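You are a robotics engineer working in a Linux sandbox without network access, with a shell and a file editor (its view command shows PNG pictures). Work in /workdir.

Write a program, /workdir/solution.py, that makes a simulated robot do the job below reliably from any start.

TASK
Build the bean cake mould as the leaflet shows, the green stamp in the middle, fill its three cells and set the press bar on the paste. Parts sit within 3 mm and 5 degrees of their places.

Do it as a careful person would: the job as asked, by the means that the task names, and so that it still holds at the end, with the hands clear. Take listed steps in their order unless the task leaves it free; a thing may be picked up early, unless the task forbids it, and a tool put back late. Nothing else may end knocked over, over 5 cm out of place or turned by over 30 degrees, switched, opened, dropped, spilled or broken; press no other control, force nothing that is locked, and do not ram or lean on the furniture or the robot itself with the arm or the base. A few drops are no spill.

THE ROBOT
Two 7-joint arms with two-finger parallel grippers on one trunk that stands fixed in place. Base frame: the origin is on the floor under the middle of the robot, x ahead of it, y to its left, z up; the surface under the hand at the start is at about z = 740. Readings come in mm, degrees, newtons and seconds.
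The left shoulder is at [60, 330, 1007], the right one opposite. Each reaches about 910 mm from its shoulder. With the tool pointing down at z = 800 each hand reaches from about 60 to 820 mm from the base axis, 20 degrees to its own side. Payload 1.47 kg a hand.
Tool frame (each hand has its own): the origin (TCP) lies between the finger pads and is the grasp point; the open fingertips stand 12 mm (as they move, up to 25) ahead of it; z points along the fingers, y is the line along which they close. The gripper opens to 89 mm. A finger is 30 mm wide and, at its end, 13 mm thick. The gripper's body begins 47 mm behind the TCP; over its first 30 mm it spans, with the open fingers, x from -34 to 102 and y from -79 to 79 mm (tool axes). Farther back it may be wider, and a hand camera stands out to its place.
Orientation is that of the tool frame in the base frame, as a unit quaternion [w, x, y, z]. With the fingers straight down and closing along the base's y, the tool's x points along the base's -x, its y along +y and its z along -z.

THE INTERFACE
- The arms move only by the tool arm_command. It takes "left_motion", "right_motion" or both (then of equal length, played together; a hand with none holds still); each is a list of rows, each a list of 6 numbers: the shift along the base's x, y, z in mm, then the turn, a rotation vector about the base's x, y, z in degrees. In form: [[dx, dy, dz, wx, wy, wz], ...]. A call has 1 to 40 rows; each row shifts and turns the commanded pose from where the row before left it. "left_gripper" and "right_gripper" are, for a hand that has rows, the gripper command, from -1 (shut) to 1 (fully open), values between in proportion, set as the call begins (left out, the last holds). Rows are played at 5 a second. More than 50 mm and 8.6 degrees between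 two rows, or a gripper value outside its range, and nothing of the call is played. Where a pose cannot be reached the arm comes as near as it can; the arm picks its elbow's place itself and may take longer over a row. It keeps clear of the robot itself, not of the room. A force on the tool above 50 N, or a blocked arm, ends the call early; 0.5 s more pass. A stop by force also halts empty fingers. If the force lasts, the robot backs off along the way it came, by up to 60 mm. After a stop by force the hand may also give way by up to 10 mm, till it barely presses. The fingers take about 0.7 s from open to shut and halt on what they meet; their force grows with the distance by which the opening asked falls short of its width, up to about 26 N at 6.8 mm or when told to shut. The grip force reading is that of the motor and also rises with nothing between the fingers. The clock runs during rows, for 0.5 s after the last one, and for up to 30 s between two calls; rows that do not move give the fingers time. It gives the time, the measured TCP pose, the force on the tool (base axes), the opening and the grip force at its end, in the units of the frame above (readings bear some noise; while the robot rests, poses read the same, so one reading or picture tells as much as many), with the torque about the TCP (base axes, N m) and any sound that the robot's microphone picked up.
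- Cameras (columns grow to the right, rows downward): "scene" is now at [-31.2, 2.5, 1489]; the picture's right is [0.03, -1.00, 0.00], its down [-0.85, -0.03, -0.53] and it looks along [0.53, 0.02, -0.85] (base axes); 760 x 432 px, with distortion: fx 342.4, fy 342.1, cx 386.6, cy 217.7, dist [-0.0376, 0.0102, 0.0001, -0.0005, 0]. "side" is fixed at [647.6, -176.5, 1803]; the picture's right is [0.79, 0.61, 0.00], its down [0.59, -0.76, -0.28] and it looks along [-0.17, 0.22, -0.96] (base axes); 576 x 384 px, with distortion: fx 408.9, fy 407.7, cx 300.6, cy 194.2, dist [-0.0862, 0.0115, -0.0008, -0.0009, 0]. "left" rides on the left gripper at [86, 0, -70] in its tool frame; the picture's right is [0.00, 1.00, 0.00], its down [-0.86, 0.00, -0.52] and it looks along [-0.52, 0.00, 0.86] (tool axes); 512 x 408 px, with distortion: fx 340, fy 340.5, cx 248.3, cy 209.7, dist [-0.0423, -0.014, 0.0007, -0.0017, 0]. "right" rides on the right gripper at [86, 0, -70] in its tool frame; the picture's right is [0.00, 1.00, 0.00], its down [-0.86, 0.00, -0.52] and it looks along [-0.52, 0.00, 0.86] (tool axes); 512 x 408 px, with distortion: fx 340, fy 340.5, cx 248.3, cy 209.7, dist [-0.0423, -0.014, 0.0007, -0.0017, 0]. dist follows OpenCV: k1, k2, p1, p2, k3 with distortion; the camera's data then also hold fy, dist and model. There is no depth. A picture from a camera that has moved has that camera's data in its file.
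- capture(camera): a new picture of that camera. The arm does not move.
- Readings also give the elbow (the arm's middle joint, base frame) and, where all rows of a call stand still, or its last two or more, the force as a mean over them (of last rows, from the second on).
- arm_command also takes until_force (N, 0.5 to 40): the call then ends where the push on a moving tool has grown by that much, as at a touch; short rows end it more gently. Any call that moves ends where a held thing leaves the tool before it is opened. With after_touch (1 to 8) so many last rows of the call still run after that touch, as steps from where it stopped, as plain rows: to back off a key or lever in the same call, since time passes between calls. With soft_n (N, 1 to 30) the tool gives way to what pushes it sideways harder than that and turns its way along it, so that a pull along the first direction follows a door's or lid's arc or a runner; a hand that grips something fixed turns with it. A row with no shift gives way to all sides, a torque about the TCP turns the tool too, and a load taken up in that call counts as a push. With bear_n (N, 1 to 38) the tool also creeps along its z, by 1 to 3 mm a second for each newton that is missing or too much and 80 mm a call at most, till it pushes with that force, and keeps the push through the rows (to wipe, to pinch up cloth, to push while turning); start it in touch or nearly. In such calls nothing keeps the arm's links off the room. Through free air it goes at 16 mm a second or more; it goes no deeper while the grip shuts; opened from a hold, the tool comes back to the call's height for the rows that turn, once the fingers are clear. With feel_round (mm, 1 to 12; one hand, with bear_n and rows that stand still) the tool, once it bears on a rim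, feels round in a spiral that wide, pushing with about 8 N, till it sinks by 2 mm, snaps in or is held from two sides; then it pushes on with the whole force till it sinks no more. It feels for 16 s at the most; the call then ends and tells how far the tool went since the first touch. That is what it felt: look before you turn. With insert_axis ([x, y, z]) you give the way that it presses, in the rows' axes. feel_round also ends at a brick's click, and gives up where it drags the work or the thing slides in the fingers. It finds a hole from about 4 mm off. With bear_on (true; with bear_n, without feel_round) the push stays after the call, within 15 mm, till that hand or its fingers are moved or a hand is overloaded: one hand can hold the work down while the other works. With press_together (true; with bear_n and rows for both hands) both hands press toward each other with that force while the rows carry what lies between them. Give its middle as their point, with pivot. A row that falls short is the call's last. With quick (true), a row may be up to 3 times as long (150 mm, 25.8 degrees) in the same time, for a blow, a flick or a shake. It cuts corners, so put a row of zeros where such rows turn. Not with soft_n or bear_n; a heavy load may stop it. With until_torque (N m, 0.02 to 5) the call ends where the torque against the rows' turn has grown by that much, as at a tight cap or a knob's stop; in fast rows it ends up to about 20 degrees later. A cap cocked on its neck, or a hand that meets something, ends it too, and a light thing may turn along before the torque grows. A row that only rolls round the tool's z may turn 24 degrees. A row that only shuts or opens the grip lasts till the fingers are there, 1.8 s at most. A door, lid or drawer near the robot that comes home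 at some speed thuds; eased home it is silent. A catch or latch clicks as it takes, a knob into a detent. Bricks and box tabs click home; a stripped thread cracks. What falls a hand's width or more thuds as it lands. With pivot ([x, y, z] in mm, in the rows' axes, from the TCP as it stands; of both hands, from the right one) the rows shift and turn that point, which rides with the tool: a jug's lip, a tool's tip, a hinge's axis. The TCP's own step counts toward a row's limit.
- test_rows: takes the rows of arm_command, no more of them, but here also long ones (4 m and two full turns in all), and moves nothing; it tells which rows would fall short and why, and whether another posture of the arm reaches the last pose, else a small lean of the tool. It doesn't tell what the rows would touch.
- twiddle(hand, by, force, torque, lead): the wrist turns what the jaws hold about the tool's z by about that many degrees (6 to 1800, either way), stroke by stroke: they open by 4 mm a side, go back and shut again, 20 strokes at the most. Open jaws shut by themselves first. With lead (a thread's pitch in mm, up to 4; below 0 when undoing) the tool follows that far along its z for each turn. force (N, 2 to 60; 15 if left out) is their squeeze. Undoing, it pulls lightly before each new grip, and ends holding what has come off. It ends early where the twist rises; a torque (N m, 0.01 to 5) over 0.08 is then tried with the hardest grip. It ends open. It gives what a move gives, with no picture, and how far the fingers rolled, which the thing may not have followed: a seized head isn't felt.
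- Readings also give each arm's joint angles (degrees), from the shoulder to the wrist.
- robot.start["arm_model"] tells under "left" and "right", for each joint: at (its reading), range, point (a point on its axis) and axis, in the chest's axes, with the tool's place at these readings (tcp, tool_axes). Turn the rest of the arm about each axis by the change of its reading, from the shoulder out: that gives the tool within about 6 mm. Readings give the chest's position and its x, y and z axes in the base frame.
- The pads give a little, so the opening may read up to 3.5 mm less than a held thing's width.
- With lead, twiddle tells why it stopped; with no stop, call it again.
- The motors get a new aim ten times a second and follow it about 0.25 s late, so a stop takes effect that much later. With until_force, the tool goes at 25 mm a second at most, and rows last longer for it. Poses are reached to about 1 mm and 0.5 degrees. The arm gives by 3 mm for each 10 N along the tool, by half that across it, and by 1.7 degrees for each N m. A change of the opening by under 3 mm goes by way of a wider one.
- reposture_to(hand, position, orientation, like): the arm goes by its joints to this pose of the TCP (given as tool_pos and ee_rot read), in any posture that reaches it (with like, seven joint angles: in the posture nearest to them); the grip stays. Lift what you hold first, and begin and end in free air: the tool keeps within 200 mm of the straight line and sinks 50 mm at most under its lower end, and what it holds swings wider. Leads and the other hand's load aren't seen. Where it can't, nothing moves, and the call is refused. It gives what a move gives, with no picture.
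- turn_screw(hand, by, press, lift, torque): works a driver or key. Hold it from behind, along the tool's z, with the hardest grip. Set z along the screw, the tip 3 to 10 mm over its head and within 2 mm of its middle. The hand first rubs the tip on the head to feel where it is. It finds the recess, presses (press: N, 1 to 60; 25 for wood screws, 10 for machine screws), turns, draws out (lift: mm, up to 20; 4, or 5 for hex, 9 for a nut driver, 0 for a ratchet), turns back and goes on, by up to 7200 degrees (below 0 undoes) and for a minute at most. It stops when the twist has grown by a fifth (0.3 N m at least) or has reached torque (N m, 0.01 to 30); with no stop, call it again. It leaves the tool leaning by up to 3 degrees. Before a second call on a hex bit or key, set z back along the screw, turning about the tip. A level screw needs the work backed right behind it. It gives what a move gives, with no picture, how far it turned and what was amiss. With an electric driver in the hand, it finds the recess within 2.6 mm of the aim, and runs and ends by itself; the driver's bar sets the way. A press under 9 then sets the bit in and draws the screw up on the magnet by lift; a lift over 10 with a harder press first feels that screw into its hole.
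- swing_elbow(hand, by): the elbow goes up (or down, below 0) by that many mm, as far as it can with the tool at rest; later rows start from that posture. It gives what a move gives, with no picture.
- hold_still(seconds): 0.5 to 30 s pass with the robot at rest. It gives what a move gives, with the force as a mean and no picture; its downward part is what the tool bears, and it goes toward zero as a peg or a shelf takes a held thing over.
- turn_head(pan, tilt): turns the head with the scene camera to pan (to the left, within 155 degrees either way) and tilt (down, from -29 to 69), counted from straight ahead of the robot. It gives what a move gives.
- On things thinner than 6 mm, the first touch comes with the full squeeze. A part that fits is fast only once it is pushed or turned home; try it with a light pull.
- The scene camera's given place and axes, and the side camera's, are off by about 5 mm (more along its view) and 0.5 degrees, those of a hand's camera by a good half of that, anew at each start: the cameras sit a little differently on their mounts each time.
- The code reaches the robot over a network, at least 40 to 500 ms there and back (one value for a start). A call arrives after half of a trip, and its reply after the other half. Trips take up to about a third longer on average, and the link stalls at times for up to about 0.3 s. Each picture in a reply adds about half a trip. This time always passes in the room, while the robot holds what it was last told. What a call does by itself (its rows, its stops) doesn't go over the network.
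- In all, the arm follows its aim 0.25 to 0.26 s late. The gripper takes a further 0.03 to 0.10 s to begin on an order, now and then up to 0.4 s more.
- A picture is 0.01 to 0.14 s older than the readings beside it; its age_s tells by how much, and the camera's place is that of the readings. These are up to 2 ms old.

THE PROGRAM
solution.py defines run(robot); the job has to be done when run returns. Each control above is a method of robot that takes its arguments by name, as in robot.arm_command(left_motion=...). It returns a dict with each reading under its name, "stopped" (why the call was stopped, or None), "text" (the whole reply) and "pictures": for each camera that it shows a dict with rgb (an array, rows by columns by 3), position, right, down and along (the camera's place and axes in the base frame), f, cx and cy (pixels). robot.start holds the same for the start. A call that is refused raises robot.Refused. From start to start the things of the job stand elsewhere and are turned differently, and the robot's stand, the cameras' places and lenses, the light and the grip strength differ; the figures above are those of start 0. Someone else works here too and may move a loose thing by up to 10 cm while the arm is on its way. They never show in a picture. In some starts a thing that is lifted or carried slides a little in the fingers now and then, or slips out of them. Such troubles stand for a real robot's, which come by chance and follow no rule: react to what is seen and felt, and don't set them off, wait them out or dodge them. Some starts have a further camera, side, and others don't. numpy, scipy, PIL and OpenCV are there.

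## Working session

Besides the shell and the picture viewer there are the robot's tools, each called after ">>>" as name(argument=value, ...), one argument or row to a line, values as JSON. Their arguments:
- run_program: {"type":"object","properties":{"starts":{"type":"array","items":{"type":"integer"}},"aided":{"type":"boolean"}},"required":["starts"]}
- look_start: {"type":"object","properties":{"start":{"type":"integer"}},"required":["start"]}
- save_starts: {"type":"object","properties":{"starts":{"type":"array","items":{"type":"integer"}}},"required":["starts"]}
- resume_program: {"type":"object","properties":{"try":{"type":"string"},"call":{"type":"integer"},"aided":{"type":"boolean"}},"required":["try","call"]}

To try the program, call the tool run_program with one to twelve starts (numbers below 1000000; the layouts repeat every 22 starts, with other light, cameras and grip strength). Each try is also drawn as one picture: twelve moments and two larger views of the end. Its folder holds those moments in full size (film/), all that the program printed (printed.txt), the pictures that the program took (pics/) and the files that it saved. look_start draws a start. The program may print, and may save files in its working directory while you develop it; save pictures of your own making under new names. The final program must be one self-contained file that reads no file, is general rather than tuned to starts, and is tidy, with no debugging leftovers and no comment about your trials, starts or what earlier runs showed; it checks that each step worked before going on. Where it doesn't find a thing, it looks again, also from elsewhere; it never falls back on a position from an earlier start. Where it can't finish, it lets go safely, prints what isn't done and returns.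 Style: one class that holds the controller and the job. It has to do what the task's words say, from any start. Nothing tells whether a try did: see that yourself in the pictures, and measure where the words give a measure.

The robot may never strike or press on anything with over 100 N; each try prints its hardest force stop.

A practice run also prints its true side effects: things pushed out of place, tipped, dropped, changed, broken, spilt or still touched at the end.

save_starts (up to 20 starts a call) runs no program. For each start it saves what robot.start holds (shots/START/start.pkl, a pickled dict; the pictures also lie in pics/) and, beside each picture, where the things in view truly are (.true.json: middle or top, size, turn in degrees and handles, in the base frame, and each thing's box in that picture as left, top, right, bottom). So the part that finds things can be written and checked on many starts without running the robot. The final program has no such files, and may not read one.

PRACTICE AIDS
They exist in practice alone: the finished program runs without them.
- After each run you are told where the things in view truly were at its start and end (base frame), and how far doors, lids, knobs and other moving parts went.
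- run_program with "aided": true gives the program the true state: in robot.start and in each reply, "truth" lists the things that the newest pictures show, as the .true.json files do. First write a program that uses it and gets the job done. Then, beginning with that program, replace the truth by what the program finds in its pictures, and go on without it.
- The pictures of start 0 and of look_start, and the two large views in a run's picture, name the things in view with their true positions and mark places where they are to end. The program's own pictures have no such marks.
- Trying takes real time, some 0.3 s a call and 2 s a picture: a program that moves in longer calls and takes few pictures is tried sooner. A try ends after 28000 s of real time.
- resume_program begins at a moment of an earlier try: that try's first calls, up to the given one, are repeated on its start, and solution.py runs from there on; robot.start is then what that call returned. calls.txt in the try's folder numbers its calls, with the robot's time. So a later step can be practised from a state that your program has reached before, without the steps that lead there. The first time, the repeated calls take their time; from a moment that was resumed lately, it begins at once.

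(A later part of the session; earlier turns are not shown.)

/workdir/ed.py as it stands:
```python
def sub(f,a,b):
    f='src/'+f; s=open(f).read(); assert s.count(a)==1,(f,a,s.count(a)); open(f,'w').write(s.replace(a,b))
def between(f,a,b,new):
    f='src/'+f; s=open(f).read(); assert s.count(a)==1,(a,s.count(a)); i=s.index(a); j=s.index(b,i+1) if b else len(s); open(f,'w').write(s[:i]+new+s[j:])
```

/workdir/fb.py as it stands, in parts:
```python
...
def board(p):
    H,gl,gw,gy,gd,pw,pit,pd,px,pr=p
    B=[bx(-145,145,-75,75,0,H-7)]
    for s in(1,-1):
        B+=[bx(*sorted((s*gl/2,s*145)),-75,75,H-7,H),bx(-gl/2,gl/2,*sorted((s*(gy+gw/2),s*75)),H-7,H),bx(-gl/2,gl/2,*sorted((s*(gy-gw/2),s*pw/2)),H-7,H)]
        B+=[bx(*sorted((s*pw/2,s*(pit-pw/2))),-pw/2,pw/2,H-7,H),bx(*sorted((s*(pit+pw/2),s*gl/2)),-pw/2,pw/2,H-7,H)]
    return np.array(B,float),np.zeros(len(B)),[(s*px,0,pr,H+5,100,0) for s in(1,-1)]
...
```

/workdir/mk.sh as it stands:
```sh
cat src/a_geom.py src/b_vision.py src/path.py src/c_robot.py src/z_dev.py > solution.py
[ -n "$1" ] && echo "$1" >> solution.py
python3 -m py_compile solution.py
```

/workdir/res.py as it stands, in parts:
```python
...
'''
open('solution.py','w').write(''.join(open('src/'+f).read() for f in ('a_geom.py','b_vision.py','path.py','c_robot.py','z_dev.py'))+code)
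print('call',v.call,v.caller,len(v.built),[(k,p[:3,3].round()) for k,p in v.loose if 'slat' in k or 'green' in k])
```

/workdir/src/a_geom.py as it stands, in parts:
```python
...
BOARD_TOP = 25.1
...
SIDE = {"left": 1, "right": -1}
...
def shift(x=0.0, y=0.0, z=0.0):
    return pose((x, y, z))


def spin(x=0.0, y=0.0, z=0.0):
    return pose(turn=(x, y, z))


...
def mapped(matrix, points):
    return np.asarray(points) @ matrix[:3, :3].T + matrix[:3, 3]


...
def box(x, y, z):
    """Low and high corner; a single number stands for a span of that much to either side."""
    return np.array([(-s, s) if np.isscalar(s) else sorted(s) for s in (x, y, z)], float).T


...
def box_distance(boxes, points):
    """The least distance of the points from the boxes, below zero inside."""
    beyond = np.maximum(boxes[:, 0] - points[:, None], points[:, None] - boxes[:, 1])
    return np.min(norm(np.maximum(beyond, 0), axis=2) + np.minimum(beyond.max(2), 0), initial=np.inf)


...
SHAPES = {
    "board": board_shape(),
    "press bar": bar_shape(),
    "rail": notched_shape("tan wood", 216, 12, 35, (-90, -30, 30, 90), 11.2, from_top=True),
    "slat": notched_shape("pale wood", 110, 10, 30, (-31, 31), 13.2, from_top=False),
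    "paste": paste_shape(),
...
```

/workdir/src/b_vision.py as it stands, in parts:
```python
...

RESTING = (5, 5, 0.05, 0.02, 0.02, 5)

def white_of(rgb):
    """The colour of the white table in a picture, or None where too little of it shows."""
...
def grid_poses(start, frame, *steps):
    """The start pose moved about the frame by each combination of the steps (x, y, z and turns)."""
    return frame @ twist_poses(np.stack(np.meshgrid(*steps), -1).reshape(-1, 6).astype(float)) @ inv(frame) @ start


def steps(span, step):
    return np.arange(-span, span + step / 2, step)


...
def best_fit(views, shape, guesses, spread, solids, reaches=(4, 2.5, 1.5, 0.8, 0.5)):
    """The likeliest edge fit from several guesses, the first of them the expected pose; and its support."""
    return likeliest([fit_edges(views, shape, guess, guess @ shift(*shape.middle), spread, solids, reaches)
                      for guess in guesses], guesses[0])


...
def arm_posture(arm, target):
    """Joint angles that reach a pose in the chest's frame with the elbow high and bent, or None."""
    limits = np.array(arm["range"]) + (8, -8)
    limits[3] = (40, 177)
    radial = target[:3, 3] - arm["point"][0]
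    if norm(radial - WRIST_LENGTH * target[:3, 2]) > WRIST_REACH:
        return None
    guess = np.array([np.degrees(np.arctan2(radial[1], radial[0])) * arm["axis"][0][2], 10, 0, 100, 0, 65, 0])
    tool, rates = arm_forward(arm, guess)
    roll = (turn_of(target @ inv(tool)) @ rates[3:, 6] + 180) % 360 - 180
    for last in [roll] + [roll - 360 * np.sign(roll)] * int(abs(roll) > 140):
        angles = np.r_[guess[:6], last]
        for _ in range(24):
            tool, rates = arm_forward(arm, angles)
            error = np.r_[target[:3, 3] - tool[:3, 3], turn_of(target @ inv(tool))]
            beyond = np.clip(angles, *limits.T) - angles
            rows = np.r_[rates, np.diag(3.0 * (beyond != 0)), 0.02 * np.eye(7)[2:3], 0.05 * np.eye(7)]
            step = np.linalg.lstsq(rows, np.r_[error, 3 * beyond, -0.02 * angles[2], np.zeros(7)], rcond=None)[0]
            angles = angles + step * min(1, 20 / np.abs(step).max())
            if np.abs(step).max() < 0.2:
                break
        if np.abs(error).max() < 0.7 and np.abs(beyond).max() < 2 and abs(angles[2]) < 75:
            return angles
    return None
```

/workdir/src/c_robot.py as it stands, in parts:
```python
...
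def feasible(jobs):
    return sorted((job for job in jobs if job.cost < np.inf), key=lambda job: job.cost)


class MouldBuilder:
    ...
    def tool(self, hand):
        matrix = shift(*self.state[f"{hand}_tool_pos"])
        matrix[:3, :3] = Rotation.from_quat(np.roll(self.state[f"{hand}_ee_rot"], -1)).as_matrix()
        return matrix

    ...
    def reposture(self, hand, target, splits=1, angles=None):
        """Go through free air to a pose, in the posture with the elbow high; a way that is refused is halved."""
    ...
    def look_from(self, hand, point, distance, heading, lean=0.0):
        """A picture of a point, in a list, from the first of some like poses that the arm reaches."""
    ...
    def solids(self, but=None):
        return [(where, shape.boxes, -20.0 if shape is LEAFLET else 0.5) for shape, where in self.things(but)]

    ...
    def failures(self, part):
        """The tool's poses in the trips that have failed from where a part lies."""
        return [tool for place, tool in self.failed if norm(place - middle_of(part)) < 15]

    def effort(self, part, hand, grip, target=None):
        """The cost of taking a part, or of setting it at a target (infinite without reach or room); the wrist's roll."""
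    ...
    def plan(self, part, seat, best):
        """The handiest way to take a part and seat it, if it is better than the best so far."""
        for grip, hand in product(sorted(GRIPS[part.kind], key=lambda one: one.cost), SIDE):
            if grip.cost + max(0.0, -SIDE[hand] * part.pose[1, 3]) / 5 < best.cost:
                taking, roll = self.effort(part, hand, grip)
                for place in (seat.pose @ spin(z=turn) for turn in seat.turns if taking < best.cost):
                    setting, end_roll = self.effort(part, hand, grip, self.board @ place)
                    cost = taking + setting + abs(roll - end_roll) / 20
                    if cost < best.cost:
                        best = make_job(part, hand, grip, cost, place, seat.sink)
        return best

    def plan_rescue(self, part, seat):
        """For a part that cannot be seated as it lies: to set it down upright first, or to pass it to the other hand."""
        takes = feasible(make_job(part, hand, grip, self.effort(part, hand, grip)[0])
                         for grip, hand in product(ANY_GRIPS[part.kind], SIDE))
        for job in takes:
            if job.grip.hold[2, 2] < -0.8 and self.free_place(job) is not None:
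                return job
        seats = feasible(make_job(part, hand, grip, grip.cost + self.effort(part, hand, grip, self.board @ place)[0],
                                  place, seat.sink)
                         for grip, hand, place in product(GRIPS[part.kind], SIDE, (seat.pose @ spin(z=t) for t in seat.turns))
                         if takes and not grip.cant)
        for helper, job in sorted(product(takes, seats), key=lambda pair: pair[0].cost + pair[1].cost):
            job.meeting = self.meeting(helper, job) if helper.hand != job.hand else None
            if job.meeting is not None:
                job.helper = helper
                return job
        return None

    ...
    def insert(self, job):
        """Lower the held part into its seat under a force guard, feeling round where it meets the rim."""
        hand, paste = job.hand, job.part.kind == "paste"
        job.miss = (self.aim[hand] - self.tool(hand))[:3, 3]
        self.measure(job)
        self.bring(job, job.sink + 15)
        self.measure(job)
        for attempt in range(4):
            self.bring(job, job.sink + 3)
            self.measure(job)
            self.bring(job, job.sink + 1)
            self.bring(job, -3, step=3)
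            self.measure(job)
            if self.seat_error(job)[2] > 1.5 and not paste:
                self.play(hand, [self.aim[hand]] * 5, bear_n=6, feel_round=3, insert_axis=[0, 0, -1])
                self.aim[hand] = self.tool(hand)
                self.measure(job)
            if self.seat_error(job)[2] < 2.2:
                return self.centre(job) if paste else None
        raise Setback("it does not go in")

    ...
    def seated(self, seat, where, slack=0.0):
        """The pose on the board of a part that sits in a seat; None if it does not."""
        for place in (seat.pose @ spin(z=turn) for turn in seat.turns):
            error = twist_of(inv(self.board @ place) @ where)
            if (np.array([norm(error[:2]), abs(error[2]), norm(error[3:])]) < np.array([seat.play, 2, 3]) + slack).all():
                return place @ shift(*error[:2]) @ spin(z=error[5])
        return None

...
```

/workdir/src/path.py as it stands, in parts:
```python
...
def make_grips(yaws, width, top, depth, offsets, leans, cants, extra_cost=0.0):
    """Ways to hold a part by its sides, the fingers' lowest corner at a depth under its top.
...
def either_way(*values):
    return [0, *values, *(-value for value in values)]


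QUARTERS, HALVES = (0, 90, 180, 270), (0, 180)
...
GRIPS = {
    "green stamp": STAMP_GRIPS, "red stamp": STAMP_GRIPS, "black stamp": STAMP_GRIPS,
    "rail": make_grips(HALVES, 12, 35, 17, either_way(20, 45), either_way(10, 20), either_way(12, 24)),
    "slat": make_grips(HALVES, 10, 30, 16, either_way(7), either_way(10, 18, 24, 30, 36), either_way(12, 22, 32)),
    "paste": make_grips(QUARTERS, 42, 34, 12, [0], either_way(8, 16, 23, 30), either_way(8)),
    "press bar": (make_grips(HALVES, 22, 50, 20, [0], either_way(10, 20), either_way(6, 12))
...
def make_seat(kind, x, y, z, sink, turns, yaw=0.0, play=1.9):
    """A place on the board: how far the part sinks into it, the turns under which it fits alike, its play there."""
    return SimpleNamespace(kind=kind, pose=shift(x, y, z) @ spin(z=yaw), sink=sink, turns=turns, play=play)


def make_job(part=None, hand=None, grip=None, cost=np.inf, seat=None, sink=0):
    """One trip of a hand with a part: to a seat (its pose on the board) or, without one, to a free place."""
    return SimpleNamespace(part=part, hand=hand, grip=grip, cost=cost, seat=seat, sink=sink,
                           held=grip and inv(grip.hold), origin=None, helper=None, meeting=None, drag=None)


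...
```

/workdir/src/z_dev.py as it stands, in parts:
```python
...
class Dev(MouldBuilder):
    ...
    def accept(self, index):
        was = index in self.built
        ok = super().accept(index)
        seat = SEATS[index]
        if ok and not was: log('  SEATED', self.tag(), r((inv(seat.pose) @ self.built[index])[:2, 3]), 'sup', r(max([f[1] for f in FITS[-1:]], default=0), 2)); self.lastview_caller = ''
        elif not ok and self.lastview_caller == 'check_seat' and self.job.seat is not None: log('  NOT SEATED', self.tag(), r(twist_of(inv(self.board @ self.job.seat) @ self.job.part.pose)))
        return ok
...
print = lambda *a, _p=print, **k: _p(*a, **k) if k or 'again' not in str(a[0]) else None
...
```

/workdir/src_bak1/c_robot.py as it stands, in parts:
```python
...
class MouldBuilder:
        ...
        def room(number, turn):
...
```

View /workdir/pics/m.png

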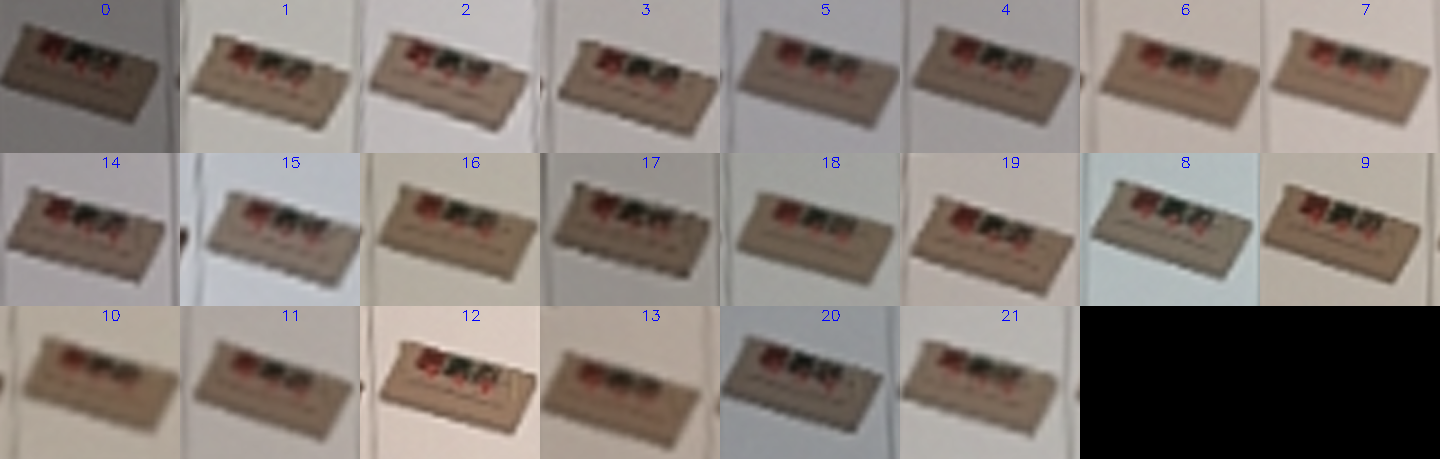

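```bash
cd /workdir && python3 - <<'E'
from ed import *
sub('b_vision.py','''RESTING = (5, 5, 0.05, 0.02, 0.02, 5)

''','''RESTING = (5, 5, 0.05, 0.02, 0.02, 5)  # the spread of a pose that can only slide and turn on its support


''')
E
cat > lint.py <<'E'
import ast,re,sys
s=''.join(open('src/'+f).read() for f in ('a_geom.py','b_vision.py','path.py','c_robot.py'))
t=ast.parse(s)
names=set()
for n in ast.walk(t):
    if isinstance(n,(ast.FunctionDef,ast.ClassDef)): names.add(n.name)
    elif isinstance(n,ast.Name) and isinstance(n.ctx,ast.Store): names.add(n.id)
    elif isinstance(n,ast.alias): names.add(n.asname or n.name)
    elif isinstance(n,ast.Attribute) and isinstance(n.ctx,ast.Store): names.add(n.attr)
    elif isinstance(n,ast.arg): names.add(n.arg)
print('once:',[n for n in names if len(re.findall(r'\b'+n+r'\b',s))<2])
for f in ast.walk(t):
    if isinstance(f,ast.FunctionDef):
        st={n.id for n in ast.walk(f) if isinstance(n,ast.Name) and isinstance(n.ctx,ast.Store)}|{a.arg for a in f.args.args}
        ld={n.id for n in ast.walk(f) if isinstance(n,ast.Name) and isinstance(n.ctx,ast.Load)}
        u=st-ld-{'_','self'}
        if u: print(f.name,u)
L=s.split('\n'); print(len(L),'lines; >120:',sum(len(l)>120 for l in L))
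for i,l in enumerate(L):
    if len(l)>120: print(i+1,len(l),l.strip()[:200])
E
python3 lint.py
```

```text
once: ['__init__']
insert {'attempt'}
centre {'attempt'}
build {'attempt'}
1638 lines; >120: 15
675 128 poses = grid_poses(best, best, steps(180 * reach, step), steps(300 * reach, step), 0, 0, 0, steps(2.5 * step, step / 2))
799 123 for grip in make_grips([0], width, height, min(height - 2.5, 17), [0], either_way(15, 30, 45), either_way(12)):
836 123 SEATS = ([make_seat(f"{colour} stamp", x, 0, 21, 5, QUARTERS) for colour, x in (("green", 0), ("red", 60), ("black", -60))]
950 121 return self.reposture(hand, halfway, splits - 1, middle) and self.reposture(hand, target, splits - 1, angles)
1051 123 for distance, heading, lean in 4 * [(280, -5, 0), (290, 90, -15), (290, -100, 10), (270, 20, 10), (300, 180, -20)]:
1052 122 for view in self.look_from(hand, self.board[:3, 3] + (0, 0, BOARD_TOP), distance, SIDE[hand] * heading, lean):
1164 121 """The cost of taking a part, or of setting it at a target (infinite without reach or room); the wrist's roll."""
1171 124 cost += sum(15 * abs(tool[:3, 1] @ old[:3, 1]) * (tool[:3, 2] @ old[:3, 2]) ** 8 for old in self.failures(part))
1198 121 """For a part that cannot be seated as it lies: to set it down upright first, or to pass it to the other hand."""
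1206 126 for grip, hand, place in product(GRIPS[part.kind], SIDE, (seat.pose @ spin(z=t) for t in seat.turns))
1231 122 if all(self.effort(part, hand, job.grip, shift(*share * move) @ part.pose)[0] < np.inf for share in (1, 0.5)):
1496 128 where, support = best_fit([view], shape, guesses, (2, 2, 0.1, 0.1, 0.1, 2), self.solids(job.part), (2.5, 1.5, 0.8, 0.5))
1504 121 if (np.array([norm(error[:2]), abs(error[2]), norm(error[3:])]) < np.array([seat.play, 2, 3]) + slack).all():
1537 125 return box_distance(np.array([box(150, 80, 200)]), mapped(inv(self.board) @ part.pose, SHAPES[part.kind].points)) < 0
1540 124 """The next trip for a seat. A part that lies on the board comes first; one that no hand can take is sought anew."""
```

```bash
cd /workdir && python3 - <<'E'
from ed import *
import re
sub('b_vision.py','''        poses = grid_poses(best, best, steps(180 * reach, step), steps(300 * reach, step), 0, 0, 0, steps(2.5 * step, step / 2))
''','''        ahead, aside, turns = steps(180 * reach, step), steps(300 * reach, step), steps(2.5 * step, step / 2)
        poses = grid_poses(best, best, ahead, aside, 0, 0, 0, turns)
''')
sub('path.py','''            for grip in make_grips([0], width, height, min(height - 2.5, 17), [0], either_way(15, 30, 45), either_way(12)):
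''','''            depth = min(height - 2.5, 17)
            for grip in make_grips([0], width, height, depth, [0], either_way(15, 30, 45), either_way(12)):
''')
sub('path.py','''SEATS = ([make_seat(f"{colour} stamp", x, 0, 21, 5, QUARTERS) for colour, x in (("green", 0), ("red", 60), ("black", -60))]
''','''STAMP_PLACES = {"green stamp": 0, "red stamp": 60, "black stamp": -60}
SEATS = ([make_seat(kind, x, 0, 21, 5, QUARTERS) for kind, x in STAMP_PLACES.items()]
''')
sub('path.py','''    return SimpleNamespace(kind=kind, pose=shift(x, y, z) @ spin(z=yaw), sink=sink, turns=turns, play=play)
''','''    places = [shift(x, y, z) @ spin(z=yaw + turn) for turn in turns]
    return SimpleNamespace(kind=kind, places=places, sink=sink, play=play)
''')
sub('path.py','''"""One trip of a hand with a part: to a seat (its pose on the board) or, without one, to a free place."""''','''"""One trip of a hand with a part: to a seat (a pose on the board) or, without one, to a free place."""''')
sub('c_robot.py','''                for place in (seat.pose @ spin(z=turn) for turn in seat.turns if taking < best.cost):
''','''                for place in seat.places if taking < best.cost else ():
''')
sub('c_robot.py','''        for place in (seat.pose @ spin(z=turn) for turn in seat.turns):
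''','''        for place in seat.places:
''')
between('c_robot.py','''        seats = feasible(make_job(''','''        for helper, job in sorted(''','''        seats = feasible(make_job(part, hand, grip, grip.cost + self.effort(part, hand, grip, self.board @ place)[0],
                                  place, seat.sink)
                         for grip, hand, place in product(GRIPS[part.kind], SIDE, seat.places)
                         if takes and not grip.cant)
''')
sub('c_robot.py','''            return self.reposture(hand, halfway, splits - 1, middle) and self.reposture(hand, target, splits - 1, angles)
''','''            return (self.reposture(hand, halfway, splits - 1, middle)
                    and self.reposture(hand, target, splits - 1, angles))
''')
sub('c_robot.py','''        for distance, heading, lean in 4 * [(280, -5, 0), (290, 90, -15), (290, -100, 10), (270, 20, 10), (300, 180, -20)]:
            for view in self.look_from(hand, self.board[:3, 3] + (0, 0, BOARD_TOP), distance, SIDE[hand] * heading, lean):
''','''        outlooks = [(280, -5, 0), (290, 90, -15), (290, -100, 10), (270, 20, 10), (300, 180, -20)]
        for distance, heading, lean in 4 * outlooks:
            middle = self.board[:3, 3] + (0, 0, BOARD_TOP)
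            for view in self.look_from(hand, middle, distance, SIDE[hand] * heading, lean):
''')
sub('c_robot.py','''"""The cost of taking a part, or of setting it at a target (infinite without reach or room); the wrist's roll."""''','''"""The cost of taking a part, or of setting it at a target, and the wrist's roll there.

        The cost is infinite without reach or room.
        """''')
sub('c_robot.py','''            cost += sum(15 * abs(tool[:3, 1] @ old[:3, 1]) * (tool[:3, 2] @ old[:3, 2]) ** 8 for old in self.failures(part))
''','''            for old in self.failures(part):
                cost += 15 * abs(tool[:3, 1] @ old[:3, 1]) * (tool[:3, 2] @ old[:3, 2]) ** 8
''')
sub('c_robot.py','''"""For a part that cannot be seated as it lies: to set it down upright first, or to pass it to the other hand."""''','''"""For a part that cannot be seated as it lies: to set it down upright, or to pass it to the other hand."""''')
sub('c_robot.py','''            if all(self.effort(part, hand, job.grip, shift(*share * move) @ part.pose)[0] < np.inf for share in (1, 0.5)):
''','''            on_the_way = (shift(*share * move) @ part.pose for share in (1, 0.5))
            if all(self.effort(part, hand, job.grip, where)[0] < np.inf for where in on_the_way):
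''')
sub('c_robot.py','''        where, support = best_fit([view], shape, guesses, (2, 2, 0.1, 0.1, 0.1, 2), self.solids(job.part), (2.5, 1.5, 0.8, 0.5))
''','''        spread, reaches = (2, 2, 0.1, 0.1, 0.1, 2), (2.5, 1.5, 0.8, 0.5)
        where, support = best_fit([view], shape, guesses, spread, self.solids(job.part), reaches)
''')
sub('c_robot.py','''            if (np.array([norm(error[:2]), abs(error[2]), norm(error[3:])]) < np.array([seat.play, 2, 3]) + slack).all():
''','''            if norm(error[:2]) < seat.play + slack and abs(error[2]) < 2 + slack and norm(error[3:]) < 3 + slack:
''')
sub('c_robot.py','''        return box_distance(np.array([box(150, 80, 200)]), mapped(inv(self.board) @ part.pose, SHAPES[part.kind].points)) < 0
''','''        points = mapped(inv(self.board) @ part.pose, SHAPES[part.kind].points)
        return box_distance(np.array([box(150, 80, 200)]), points) < 0
''')
sub('c_robot.py','''"""The next trip for a seat. A part that lies on the board comes first; one that no hand can take is sought anew."""''','''"""The next trip for a seat. A part on the board comes first; one that no hand can take is sought anew."""''')
s=open('src/c_robot.py').read(); s=s.replace('for attempt in range(','for _ in range('); open('src/c_robot.py','w').write(s)
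s=open('src/z_dev.py').read(); s=s.replace('inv(seat.pose) @ self.built','inv(seat.places[0]) @ self.built').replace('(seat.pose @ spin(z=t) for t in seat.turns)','seat.places'); open('src/z_dev.py','w').write(s)
E
grep -n "seat\.pose\|\.turns" src/*.py; python3 lint.py; sh mk.sh; cp -r src src_bak5
```

```text
once: ['__init__']
1652 lines; >120: 0
```

>>> run_program(
  starts=[57,58,59,60,61,62,63,64,65,66,67,68],
  aided=true,
)

```text
start 57: the program ran to its end; ended at 720 s after 433 calls; force stops 0; side effects: none; picture: runs/026_start57/film.png
truly, at the start (base frame, mm): mould board middle [621.0, 86.0, 796.0], turned -98.0 degrees; mould rail middle [528.0, 425.0, 757.0], turned -84.0 degrees; mould rail middle [580.0, 393.0, 757.0], turned -95.0 degrees; cross slat middle [814.0, 491.0, 755.0], turned 118.0 degrees; cross slat middle [654.0, 502.0, 755.0], turned -85.0 degrees; cross slat middle [714.0, 372.0, 755.0], turned 11.0 degrees; cross slat middle [736.0, 320.0, 755.0], turned 5.0 degrees; flower stamp middle [540.0, -307.0, 748.0], turned -123.0 degrees; ring stamp middle [507.0, -204.0, 748.0], turned -6.0 degrees; lattice stamp middle [561.0, -115.0, 748.0], turned -26.0 degrees; bean paste block middle [771.0, -269.0, 757.0], turned 152.0 degrees; bean paste block middle [650.0, -302.0, 761.0], turned 42.0 degrees; bean paste block middle [749.0, -121.0, 757.0], turned -80.0 degrees; press bar middle [772.0, 64.0, 765.0], turned -91.0 degrees; paste tray middle [659.0, -220.0, 744.0], turned -90.0 degrees
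truly, at the end (base frame, mm): mould board middle [549.0, 87.0, 796.0], turned -81.0 degrees; mould rail middle [580.0, 92.0, 778.0], turned -81.0 degrees; mould rail middle [519.0, 83.0, 778.0], turned -81.0 degrees; cross slat middle [555.0, 57.0, 781.0], turned 9.0 degrees; cross slat middle [535.0, 176.0, 781.0], turned -171.0 degrees; cross slat middle [546.0, 117.0, 781.0], turned 9.0 degrees; cross slat middle [563.0, -2.0, 781.0], turned 9.0 degrees; flower stamp middle [540.0, 147.0, 769.0], turned -81.0 degrees; ring stamp middle [549.0, 87.0, 769.0], turned 9.0 degrees; lattice stamp middle [559.0, 28.0, 769.0], turned 9.0 degrees; bean paste block middle [539.0, 147.0, 793.0], turned -171.0 degrees; bean paste block middle [549.0, 86.0, 793.0], turned 99.0 degrees; bean paste block middle [559.0, 26.0, 793.0], turned 9.0 degrees; press bar middle [550.0, 87.0, 835.0], turned -81.0 degrees; ribbed tin middle [574.0, -580.0, 759.0], turned -90.0 degrees

start 58: the program ran to its end; ended at 781 s after 451 calls; force stops 0; side effects: none; picture: runs/026_start58/film.png
truly, at the start (base frame, mm): mould board middle [489.0, -70.0, 796.0], turned -90.0 degrees; mould rail middle [456.0, 319.0, 757.0], turned 64.0 degrees; mould rail middle [542.0, 376.0, 757.0], turned -88.0 degrees; cross slat middle [643.0, 255.0, 755.0], turned -26.0 degrees; cross slat middle [601.0, 140.0, 755.0], turned -42.0 degrees; cross slat middle [435.0, 124.0, 755.0], turned -155.0 degrees; cross slat middle [674.0, 344.0, 755.0], turned 169.0 degrees; flower stamp middle [433.0, -437.0, 748.0], turned 142.0 degrees; ring stamp middle [646.0, -261.0, 748.0], turned -11.0 degrees; lattice stamp middle [768.0, -369.0, 748.0], turned 175.0 degrees;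 bean paste block middle [625.0, -327.0, 757.0], turned 174.0 degrees; bean paste block middle [432.0, -276.0, 757.0], turned 13.0 degrees; bean paste block middle [526.0, -419.0, 761.0], turned 140.0 degrees; press bar middle [647.0, -72.0, 765.0], turned 104.0 degrees; paste tray middle [534.0, -360.0, 744.0], turned -89.0 degrees; leaflet middle [820.0, -80.0, 873.0], turned -91.0 degrees
truly, at the end (base frame, mm): mould board middle [488.0, -72.0, 796.0], turned -90.0 degrees; mould rail middle [456.0, -71.0, 778.0], turned 90.0 degrees; mould rail middle [518.0, -72.0, 778.0], turned -90.0 degrees; cross slat middle [487.0, -101.0, 781.0], turned 0.0 degrees; cross slat middle [487.0, -162.0, 781.0], turned 180.0 degrees; cross slat middle [488.0, 19.0, 781.0], turned 180.0 degrees; cross slat middle [487.0, -42.0, 781.0], turned 180.0 degrees; flower stamp middle [488.0, -12.0, 769.0], turned 180.0 degrees; ring stamp middle [488.0, -71.0, 769.0], turned 0.0 degrees; lattice stamp middle [487.0, -132.0, 769.0], turned 180.0 degrees; bean paste block middle [488.0, -13.0, 793.0], turned -180.0 degrees; bean paste block middle [487.0, -133.0, 793.0], turned 0.0 degrees; bean paste block middle [487.0, -73.0, 793.0], turned 180.0 degrees; press bar middle [487.0, -72.0, 835.0], turned 90.0 degrees; bean dumpling pack middle [454.0, 705.0, 749.0], turned -86.0 degrees; ribbed tin middle [474.0, -730.0, 759.0], turned -90.0 degrees

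start 59: the program ran to its end; ended at 776 s after 461 calls; force stops 0; side effects: none; picture: runs/026_start59/film.png
truly, at the start (base frame, mm): mould board middle [546.0, 98.0, 796.0], turned -97.0 degrees; mould rail middle [492.0, 389.0, 757.0], turned -94.0 degrees; mould rail middle [641.0, 536.0, 757.0], turned 102.0 degrees; cross slat middle [809.0, 500.0, 755.0], turned 70.0 degrees; cross slat middle [546.0, 373.0, 755.0], turned -103.0 degrees; cross slat middle [591.0, 325.0, 755.0], turned 91.0 degrees; cross slat middle [674.0, 280.0, 755.0], turned -3.0 degrees; flower stamp middle [491.0, -325.0, 748.0], turned 124.0 degrees; ring stamp middle [494.0, -141.0, 748.0], turned 58.0 degrees; lattice stamp middle [439.0, -235.0, 748.0], turned -86.0 degrees; bean paste block middle [818.0, -105.0, 757.0], turned 10.0 degrees; bean paste block middle [741.0, -275.0, 757.0], turned -122.0 degrees; bean paste block middle [741.0, -154.0, 757.0], turned 175.0 degrees; press bar middle [707.0, 62.0, 765.0], turned -85.0 degrees; paste tray middle [609.0, -220.0, 744.0], turned -90.0 degrees
truly, at the end (base frame, mm): mould board middle [545.0, 95.0, 796.0], turned -97.0 degrees; mould rail middle [513.0, 99.0, 778.0], turned -97.0 degrees; mould rail middle [575.0, 92.0, 778.0], turned 83.0 degrees; cross slat middle [540.0, 66.0, 781.0], turned -7.0 degrees; cross slat middle [533.0, 6.0, 781.0], turned 173.0 degrees; cross slat middle [547.0, 125.0, 781.0], turned -7.0 degrees; cross slat middle [555.0, 185.0, 781.0], turned -7.0 degrees; flower stamp middle [552.0, 155.0, 769.0], turned 173.0 degrees; ring stamp middle [544.0, 95.0, 769.0], turned 83.0 degrees; lattice stamp middle [537.0, 36.0, 769.0], turned 173.0 degrees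; bean paste block middle [537.0, 37.0, 793.0], turned -97.0 degrees; bean paste block middle [544.0, 95.0, 793.0], turned -97.0 degrees; bean paste block middle [551.0, 155.0, 793.0], turned 173.0 degrees; press bar middle [544.0, 96.0, 835.0], turned -97.0 degrees; ribbed tin middle [524.0, -580.0, 759.0], turned -90.0 degrees

start 60: the program ran to its end; ended at 799 s after 482 calls; force stops 0; side effects: none; picture: runs/026_start60/film.png
truly, at the start (base frame, mm): mould board middle [484.0, -99.0, 796.0], turned -86.0 degrees; mould rail middle [441.0, 278.0, 757.0], turned -92.0 degrees; mould rail middle [504.0, 328.0, 757.0], turned -98.0 degrees; cross slat middle [788.0, 199.0, 755.0], turned -144.0 degrees; cross slat middle [709.0, 70.0, 755.0], turned 77.0 degrees; cross slat middle [487.0, 145.0, 755.0], turned 3.0 degrees; cross slat middle [641.0, 198.0, 755.0], turned 9.0 degrees; flower stamp middle [649.0, -440.0, 748.0], turned -5.0 degrees; ring stamp middle [442.0, -406.0, 748.0], turned 110.0 degrees; lattice stamp middle [445.0, -298.0, 748.0], turned -48.0 degrees; bean paste block middle [631.0, -584.0, 757.0], turned -43.0 degrees; bean paste block middle [723.0, -427.0, 757.0], turned 25.0 degrees; bean paste block middle [616.0, -240.0, 757.0], turned 170.0 degrees; press bar middle [640.0, -15.0, 765.0], turned -88.0 degrees; paste tray middle [559.0, -420.0, 744.0], turned -90.0 degrees
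truly, at the end (base frame, mm): mould board middle [480.0, -101.0, 796.0], turned -87.0 degrees; mould rail middle [510.0, -99.0, 778.0], turned -87.0 degrees; mould rail middle [448.0, -102.0, 778.0], turned -87.0 degrees; cross slat middle [478.0, -70.0, 781.0], turned -177.0 degrees; cross slat middle [482.0, -130.0, 781.0], turned 4.0 degrees; cross slat middle [474.0, -11.0, 781.0], turned 3.0 degrees; cross slat middle [485.0, -190.0, 781.0], turned 3.0 degrees; flower stamp middle [477.0, -41.0, 769.0], turned 3.0 degrees; ring stamp middle [480.0, -101.0, 769.0], turned -177.0 degrees; lattice stamp middle [484.0, -161.0, 769.0], turned 4.0 degrees; bean paste block middle [477.0, -41.0, 793.0], turned 3.0 degrees; bean paste block middle [484.0, -161.0, 793.0], turned 93.0 degrees; bean paste block middle [481.0, -100.0, 793.0], turned -177.0 degrees; press bar middle [479.0, -102.0, 835.0], turned -87.0 degrees; bean dumpling pack middle [454.0, 655.0, 749.0], turned -86.0 degrees; paste tray middle [559.0, -420.0, 744.0], turned -90.0 degrees

start 61: the program ran to its end; ended at 794 s after 438 calls; force stops 0; side effects: none; picture: runs/026_start61/film.png
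truly, at the start (base frame, mm): mould board middle [575.0, -71.0, 796.0], turned -90.0 degrees; mould rail middle [520.0, 217.0, 757.0], turned -81.0 degrees; mould rail middle [731.0, 296.0, 757.0], turned 157.0 degrees; cross slat middle [782.0, 201.0, 755.0], turned -13.0 degrees; cross slat middle [702.0, 404.0, 755.0], turned -46.0 degrees; cross slat middle [681.0, 140.0, 755.0], turned -171.0 degrees; cross slat middle [567.0, 181.0, 755.0], turned 91.0 degrees; flower stamp middle [559.0, -445.0, 748.0], turned 175.0 degrees; ring stamp middle [576.0, -366.0, 748.0], turned 97.0 degrees; lattice stamp middle [505.0, -312.0, 748.0], turned 174.0 degrees; bean paste block middle [583.0, -270.0, 757.0], turned -63.0 degrees; bean paste block middle [669.0, -302.0, 761.0], turned -48.0 degrees; bean paste block middle [782.0, -321.0, 757.0], turned 7.0 degrees; press bar middle [738.0, -63.0, 765.0], turned -68.0 degrees; paste tray middle [666.0, -371.0, 744.0], turned -89.0 degrees
truly, at the end (base frame, mm): mould board middle [571.0, -73.0, 796.0], turned -90.0 degrees; mould rail middle [601.0, -72.0, 778.0], turned -90.0 degrees; mould rail middle [539.0, -72.0, 778.0], turned 90.0 degrees; cross slat middle [570.0, -103.0, 781.0], turned 0.0 degrees; cross slat middle [570.0, -43.0, 781.0], turned 0.0 degrees; cross slat middle [570.0, 17.0, 781.0], turned -180.0 degrees; cross slat middle [570.0, -163.0, 781.0], turned 0.0 degrees; flower stamp middle [571.0, -12.0, 769.0], turned -180.0 degrees; ring stamp middle [571.0, -73.0, 769.0], turned 90.0 degrees; lattice stamp middle [571.0, -133.0, 769.0], turned -180.0 degrees; bean paste block middle [571.0, -13.0, 793.0], turned 0.0 degrees; bean paste block middle [571.0, -72.0, 793.0], turned 0.0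 degrees; bean paste block middle [570.0, -133.0, 793.0], turned 90.0 degrees; press bar middle [570.0, -73.0, 835.0], turned -90.0 degrees; bean dumpling pack middle [554.0, 705.0, 749.0], turned -86.0 degrees

start 62: the program ran to its end; ended at 784 s after 465 calls; force stops 0; side effects: none; picture: runs/026_start62/film.png
truly, at the start (base frame, mm): mould board middle [508.0, 32.0, 796.0], turned -90.0 degrees; mould rail middle [483.0, 312.0, 757.0], turned 102.0 degrees; mould rail middle [551.0, 334.0, 757.0], turned -90.0 degrees; cross slat middle [764.0, 311.0, 755.0], turned 99.0 degrees; cross slat middle [526.0, 541.0, 755.0], turned 115.0 degrees; cross slat middle [677.0, 197.0, 755.0], turned 16.0 degrees; cross slat middle [623.0, 288.0, 755.0], turned 137.0 degrees; flower stamp middle [722.0, -157.0, 748.0], turned -96.0 degrees; ring stamp middle [516.0, -175.0, 748.0], turned 155.0 degrees; lattice stamp middle [506.0, -302.0, 748.0], turned 46.0 degrees; bean paste block middle [563.0, -413.0, 757.0], turned -89.0 degrees; bean paste block middle [722.0, -27.0, 757.0], turned 125.0 degrees; bean paste block middle [485.0, -383.0, 757.0], turned 158.0 degrees; press bar middle [633.0, 20.0, 765.0], turned 92.0 degrees; paste tray middle [609.0, -270.0, 744.0], turned -90.0 degrees; leaflet middle [872.0, 4.0, 873.0], turned -88.0 degrees
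truly, at the end (base frame, mm): mould board middle [507.0, 32.0, 796.0], turned -90.0 degrees; mould rail middle [538.0, 32.0, 778.0], turned 90.0 degrees; mould rail middle [476.0, 32.0, 778.0], turned -90.0 degrees; cross slat middle [507.0, 122.0, 781.0], turned 0.0 degrees; cross slat middle [507.0, 2.0, 781.0], turned -1.0 degrees; cross slat middle [507.0, -58.0, 781.0], turned 0.0 degrees; cross slat middle [507.0, 62.0, 781.0], turned -180.0 degrees; flower stamp middle [508.0, 92.0, 769.0], turned -180.0 degrees; ring stamp middle [507.0, 32.0, 769.0], turned -180.0 degrees; lattice stamp middle [508.0, -28.0, 769.0], turned 90.0 degrees; bean paste block middle [506.0, 92.0, 793.0], turned 0.0 degrees; bean paste block middle [508.0, -27.0, 793.0], turned -180.0 degrees; bean paste block middle [507.0, 32.0, 793.0], turned -180.0 degrees; press bar middle [507.0, 32.0, 835.0], turned 90.0 degrees; ribbed tin middle [524.0, -630.0, 759.0], turned -90.0 degrees

start 63: the program ran to its end; ended at 708 s after 435 calls; force stops 0; side effects: none; picture: runs/026_start63/film.png
truly, at the start (base frame, mm): mould board middle [526.0, -63.0, 796.0], turned -88.0 degrees; mould rail middle [443.0, 227.0, 757.0], turned -93.0 degrees; mould rail middle [521.0, 251.0, 757.0], turned -86.0 degrees; cross slat middle [822.0, 274.0, 755.0], turned 1.0 degrees; cross slat middle [637.0, 65.0, 755.0], turned 83.0 degrees; cross slat middle [662.0, 250.0, 755.0], turned -6.0 degrees; cross slat middle [747.0, 364.0, 755.0], turned 72.0 degrees; flower stamp middle [740.0, -328.0, 748.0], turned -72.0 degrees; ring stamp middle [506.0, -257.0, 748.0], turned 112.0 degrees; lattice stamp middle [505.0, -381.0, 748.0], turned -63.0 degrees; bean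 paste block middle [708.0, -215.0, 757.0], turned 92.0 degrees; bean paste block middle [720.0, -438.0, 757.0], turned -76.0 degrees; bean paste block middle [509.0, -475.0, 757.0], turned 95.0 degrees; press bar middle [743.0, -20.0, 765.0], turned -90.0 degrees; paste tray middle [609.0, -370.0, 744.0], turned -90.0 degrees
truly, at the end (base frame, mm): mould board middle [523.0, -62.0, 796.0], turned -88.0 degrees; mould rail middle [492.0, -63.0, 778.0], turned -88.0 degrees; mould rail middle [554.0, -61.0, 778.0], turned -88.0 degrees; cross slat middle [525.0, -92.0, 781.0], turned 2.0 degrees; cross slat middle [520.0, 28.0, 781.0], turned 2.0 degrees; cross slat middle [522.0, -32.0, 781.0], turned 2.0 degrees; cross slat middle [527.0, -152.0, 781.0], turned 2.0 degrees; flower stamp middle [522.0, -2.0, 769.0], turned 2.0 degrees; ring stamp middle [523.0, -62.0, 769.0], turned 92.0 degrees; lattice stamp middle [526.0, -122.0, 769.0], turned 2.0 degrees; bean paste block middle [524.0, -61.0, 793.0], turned 91.0 degrees; bean paste block middle [526.0, -121.0, 793.0], turned 2.0 degrees; bean paste block middle [521.0, 0.0, 793.0], turned -178.0 degrees; press bar middle [523.0, -62.0, 835.0], turned -88.0 degrees; bean dumpling pack middle [504.0, 705.0, 749.0], turned -86.0 degrees; ribbed tin middle [524.0, -730.0, 759.0], turned -90.0 degrees

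start 64: the program ran to its end; ended at 896 s after 436 calls; force stops 0; side effects: none; picture: runs/026_start64/film.png
truly, at the start (base frame, mm): mould board middle [568.0, -6.0, 796.0], turned -99.0 degrees; mould rail middle [438.0, 389.0, 757.0], turned 92.0 degrees; mould rail middle [524.0, 318.0, 757.0], turned 73.0 degrees; cross slat middle [812.0, 399.0, 755.0], turned -62.0 degrees; cross slat middle [609.0, 397.0, 755.0], turned -64.0 degrees; cross slat middle [607.0, 242.0, 755.0], turned -90.0 degrees; cross slat middle [675.0, 313.0, 755.0], turned 81.0 degrees; flower stamp middle [482.0, -428.0, 748.0], turned 126.0 degrees; ring stamp middle [511.0, -224.0, 748.0], turned 105.0 degrees; lattice stamp middle [704.0, -289.0, 748.0], turned 51.0 degrees; bean paste block middle [513.0, -351.0, 757.0], turned 100.0 degrees; bean paste block middle [600.0, -359.0, 761.0], turned -14.0 degrees; bean paste block middle [777.0, -321.0, 757.0], turned -78.0 degrees; press bar middle [717.0, -39.0, 765.0], turned -91.0 degrees; paste tray middle [609.0, -320.0, 744.0], turned -90.0 degrees
truly, at the end (base frame, mm): mould board middle [568.0, -6.0, 796.0], turned -99.0 degrees; mould rail middle [599.0, -11.0, 778.0], turned 81.0 degrees; mould rail middle [538.0, -1.0, 778.0], turned 81.0 degrees; cross slat middle [563.0, -35.0, 781.0], turned -9.0 degrees; cross slat middle [573.0, 23.0, 781.0], turned 171.0 degrees; cross slat middle [554.0, -95.0, 781.0], turned 171.0 degrees; cross slat middle [582.0, 83.0, 781.0], turned -9.0 degrees; flower stamp middle [578.0, 54.0, 769.0], turned 171.0 degrees; ring stamp middle [568.0, -6.0, 769.0], turned 81.0 degrees; lattice stamp middle [559.0, -66.0, 769.0], turned 81.0 degrees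; bean paste block middle [579.0, 54.0, 793.0], turned 171.0 degrees; bean paste block middle [570.0, -5.0, 793.0], turned -9.0 degrees; bean paste block middle [559.0, -65.0, 793.0], turned -9.0 degrees; press bar middle [568.0, -5.0, 835.0], turned -99.0 degrees; ribbed tin middle [524.0, -680.0, 759.0], turned -90.0 degrees; bean dumpling pack middle [504.0, 755.0, 749.0], turned -86.0 degrees

start 65: the program ran to its end; ended at 813 s after 460 calls; force stops 0; side effects: none; picture: runs/026_start65/film.png
truly, at the start (base frame, mm): mould board middle [480.0, -98.0, 796.0], turned -98.0 degrees; mould rail middle [442.0, 179.0, 757.0], turned -93.0 degrees; mould rail middle [477.0, 193.0, 757.0], turned -90.0 degrees; cross slat middle [531.0, 222.0, 755.0], turned -120.0 degrees; cross slat middle [703.0, 328.0, 755.0], turned 177.0 degrees; cross slat middle [619.0, 202.0, 755.0], turned 85.0 degrees; cross slat middle [587.0, 109.0, 755.0], turned -19.0 degrees; flower stamp middle [417.0, -512.0, 748.0], turned -99.0 degrees; ring stamp middle [433.0, -327.0, 748.0], turned -119.0 degrees; lattice stamp middle [439.0, -440.0, 748.0], turned -80.0 degrees; bean paste block middle [548.0, -419.0, 761.0], turned 73.0 degrees; bean paste block middle [610.0, -564.0, 757.0], turned -159.0 degrees; bean paste block middle [646.0, -381.0, 757.0], turned -147.0 degrees; press bar middle [657.0, -190.0, 765.0], turned -98.0 degrees; paste tray middle [547.0, -426.0, 744.0], turned -87.0 degrees
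truly, at the end (base frame, mm): mould board middle [480.0, -99.0, 796.0], turned -98.0 degrees; mould rail middle [511.0, -104.0, 778.0], turned -98.0 degrees; mould rail middle [450.0, -96.0, 778.0], turned -98.0 degrees; cross slat middle [493.0, -10.0, 781.0], turned 172.0 degrees; cross slat middle [476.0, -129.0, 781.0], turned 172.0 degrees; cross slat middle [468.0, -189.0, 781.0], turned -8.0 degrees; cross slat middle [485.0, -70.0, 781.0], turned -8.0 degrees; flower stamp middle [488.0, -39.0, 769.0], turned -98.0 degrees; ring stamp middle [481.0, -99.0, 769.0], turned -98.0 degrees; lattice stamp middle [472.0, -159.0, 769.0], turned -8.0 degrees; bean paste block middle [472.0, -158.0, 793.0], turned 82.0 degrees; bean paste block middle [480.0, -99.0, 793.0], turned -98.0 degrees; bean paste block middle [488.0, -39.0, 793.0], turned -97.0 degrees; press bar middle [480.0, -99.0, 835.0], turned -98.0 degrees; bean dumpling pack middle [454.0, 655.0, 749.0], turned -86.0 degrees; paste tray middle [548.0, -426.0, 744.0], turned -87.0 degrees

start 66: the program ran to its end; ended at 853 s after 444 calls; force stops 0; side effects: none; picture: runs/026_start66/film.png
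truly, at the start (base frame, mm): mould board middle [366.0, 19.0, 796.0], turned -94.0 degrees; mould rail middle [420.0, 412.0, 757.0], turned 88.0 degrees; mould rail middle [355.0, 322.0, 757.0], turned 81.0 degrees; cross slat middle [667.0, 394.0, 755.0], turned -174.0 degrees; cross slat middle [546.0, 333.0, 755.0], turned -146.0 degrees; cross slat middle [273.0, 323.0, 755.0], turned 64.0 degrees; cross slat middle [451.0, 219.0, 755.0], turned -7.0 degrees; flower stamp middle [278.0, -374.0, 748.0], turned -33.0 degrees; ring stamp middle [260.0, -180.0, 748.0], turned -78.0 degrees; lattice stamp middle [293.0, -279.0, 748.0], turned 19.0 degrees; bean paste block middle [418.0, -348.0, 761.0], turned -11.0 degrees; bean paste block middle [422.0, -202.0, 761.0], turned 142.0 degrees; bean paste block middle [515.0, -306.0, 757.0], turned -54.0 degrees; press bar middle [513.0, -102.0, 765.0], turned 95.0 degrees; paste tray middle [411.0, -282.0, 744.0], turned -94.0 degrees; leaflet middle [667.0, -66.0, 873.0], turned -88.0 degrees
truly, at the end (base frame, mm): mould board middle [365.0, 20.0, 796.0], turned -94.0 degrees; mould rail middle [334.0, 22.0, 778.0], turned 86.0 degrees; mould rail middle [396.0, 18.0, 778.0], turned 86.0 degrees; cross slat middle [362.0, -10.0, 781.0], turned 176.0 degrees; cross slat middle [371.0, 110.0, 781.0], turned 176.0 degrees; cross slat middle [358.0, -70.0, 781.0], turned -4.0 degrees; cross slat middle [367.0, 50.0, 781.0], turned -5.0 degrees; flower stamp middle [369.0, 80.0, 769.0], turned -4.0 degrees; ring stamp middle [365.0, 19.0, 769.0], turned -94.0 degrees; lattice stamp middle [361.0, -40.0, 769.0], turned 86.0 degrees; bean paste block middle [369.0, 79.0, 793.0], turned 86.0 degrees; bean paste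 block middle [365.0, 20.0, 793.0], turned 176.0 degrees; bean paste block middle [360.0, -40.0, 793.0], turned -4.0 degrees; press bar middle [365.0, 20.0, 835.0], turned 86.0 degrees; ribbed tin middle [324.0, -630.0, 759.0], turned -90.0 degrees; ribbed tin middle [494.0, -630.0, 759.0], turned -90.0 degrees

start 67: the program ran to its end; ended at 975 s after 520 calls; force stops 0; side effects: none; picture: runs/026_start67/film.png
truly, at the start (base frame, mm): mould board middle [529.0, 28.0, 796.0], turned -88.0 degrees; mould rail middle [476.0, 354.0, 757.0], turned 75.0 degrees; mould rail middle [609.0, 376.0, 757.0], turned 133.0 degrees; cross slat middle [831.0, 317.0, 755.0], turned -118.0 degrees; cross slat middle [679.0, 159.0, 755.0], turned 20.0 degrees; cross slat middle [745.0, 305.0, 755.0], turned -82.0 degrees; cross slat middle [582.0, 241.0, 755.0], turned -160.0 degrees; flower stamp middle [485.0, -423.0, 748.0], turned -98.0 degrees; ring stamp middle [706.0, -230.0, 748.0], turned -6.0 degrees; lattice stamp middle [503.0, -318.0, 748.0], turned -155.0 degrees; bean paste block middle [774.0, -380.0, 757.0], turned -7.0 degrees; bean paste block middle [471.0, -218.0, 757.0], turned -47.0 degrees; bean paste block middle [718.0, -305.0, 757.0], turned -43.0 degrees; press bar middle [704.0, -50.0, 765.0], turned -90.0 degrees; paste tray middle [609.0, -320.0, 744.0], turned -90.0 degrees
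truly, at the end (base frame, mm): mould board middle [529.0, 28.0, 796.0], turned -88.0 degrees; mould rail middle [498.0, 27.0, 778.0], turned 91.0 degrees; mould rail middle [560.0, 29.0, 778.0], turned 91.0 degrees; cross slat middle [530.0, -2.0, 781.0], turned -178.0 degrees; cross slat middle [527.0, 118.0, 781.0], turned 2.0 degrees; cross slat middle [529.0, 58.0, 781.0], turned -178.0 degrees; cross slat middle [532.0, -63.0, 781.0], turned -178.0 degrees; flower stamp middle [527.0, 88.0, 769.0], turned 2.0 degrees; ring stamp middle [529.0, 28.0, 769.0], turned 2.0 degrees; lattice stamp middle [530.0, -33.0, 769.0], turned -89.0 degrees; bean paste block middle [531.0, -32.0, 793.0], turned 92.0 degrees; bean paste block middle [528.0, 89.0, 793.0], turned 1.0 degrees; bean paste block middle [529.0, 28.0, 793.0], turned 2.0 degrees; press bar middle [530.0, 27.0, 835.0], turned -88.0 degrees; ribbed tin middle [524.0, -680.0, 759.0], turned -90.0 degrees; bean dumpling pack middle [504.0, 755.0, 749.0], turned -86.0 degrees

start 68: the program ran to its end; ended at 724 s after 429 calls; force stops 0; side effects: none; picture: runs/026_start68/film.png
truly, at the start (base frame, mm): mould board middle [529.0, -105.0, 796.0], turned -91.0 degrees; mould rail middle [497.0, 231.0, 757.0], turned -84.0 degrees; mould rail middle [705.0, 164.0, 757.0], turned 173.0 degrees; cross slat middle [700.0, 287.0, 755.0], turned 122.0 degrees; cross slat middle [445.0, 154.0, 755.0], turned 83.0 degrees; cross slat middle [693.0, 33.0, 755.0], turned 11.0 degrees; cross slat middle [672.0, 84.0, 755.0], turned -9.0 degrees; flower stamp middle [698.0, -371.0, 748.0], turned -66.0 degrees; ring stamp middle [467.0, -328.0, 748.0], turned 161.0 degrees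; lattice stamp middle [463.0, -466.0, 748.0], turned -124.0 degrees; bean paste block middle [661.0, -475.0, 757.0], turned -161.0 degrees; bean paste block middle [556.0, -498.0, 761.0], turned -179.0 degrees; bean paste block middle [464.0, -582.0, 757.0], turned 39.0 degrees; press bar middle [694.0, -145.0, 765.0], turned -90.0 degrees; paste tray middle [567.0, -404.0, 744.0], turned -89.0 degrees
truly, at the end (base frame, mm): mould board middle [527.0, -106.0, 796.0], turned -91.0 degrees; mould rail middle [559.0, -107.0, 778.0], turned -91.0 degrees; mould rail middle [497.0, -106.0, 778.0], turned 89.0 degrees; cross slat middle [527.0, -137.0, 781.0], turned -1.0 degrees; cross slat middle [529.0, -16.0, 781.0], turned -1.0 degrees; cross slat middle [526.0, -197.0, 781.0], turned -1.0 degrees; cross slat middle [528.0, -77.0, 781.0], turned -1.0 degrees; flower stamp middle [529.0, -46.0, 769.0], turned -1.0 degrees; ring stamp middle [527.0, -106.0, 769.0], turned -180.0 degrees; lattice stamp middle [527.0, -165.0, 769.0], turned -91.0 degrees; bean paste block middle [528.0, -46.0, 793.0], turned -91.0 degrees; bean paste block middle [527.0, -166.0, 793.0], turned 179.0 degrees; bean paste block middle [529.0, -105.0, 793.0], turned 89.0 degrees; press bar middle [527.0, -106.0, 835.0], turned -91.0 degrees; bean dumpling pack middle [504.0, 655.0, 749.0], turned -86.0 degrees; paste tray middle [567.0, -404.0, 744.0], turned -89.0 degrees
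```

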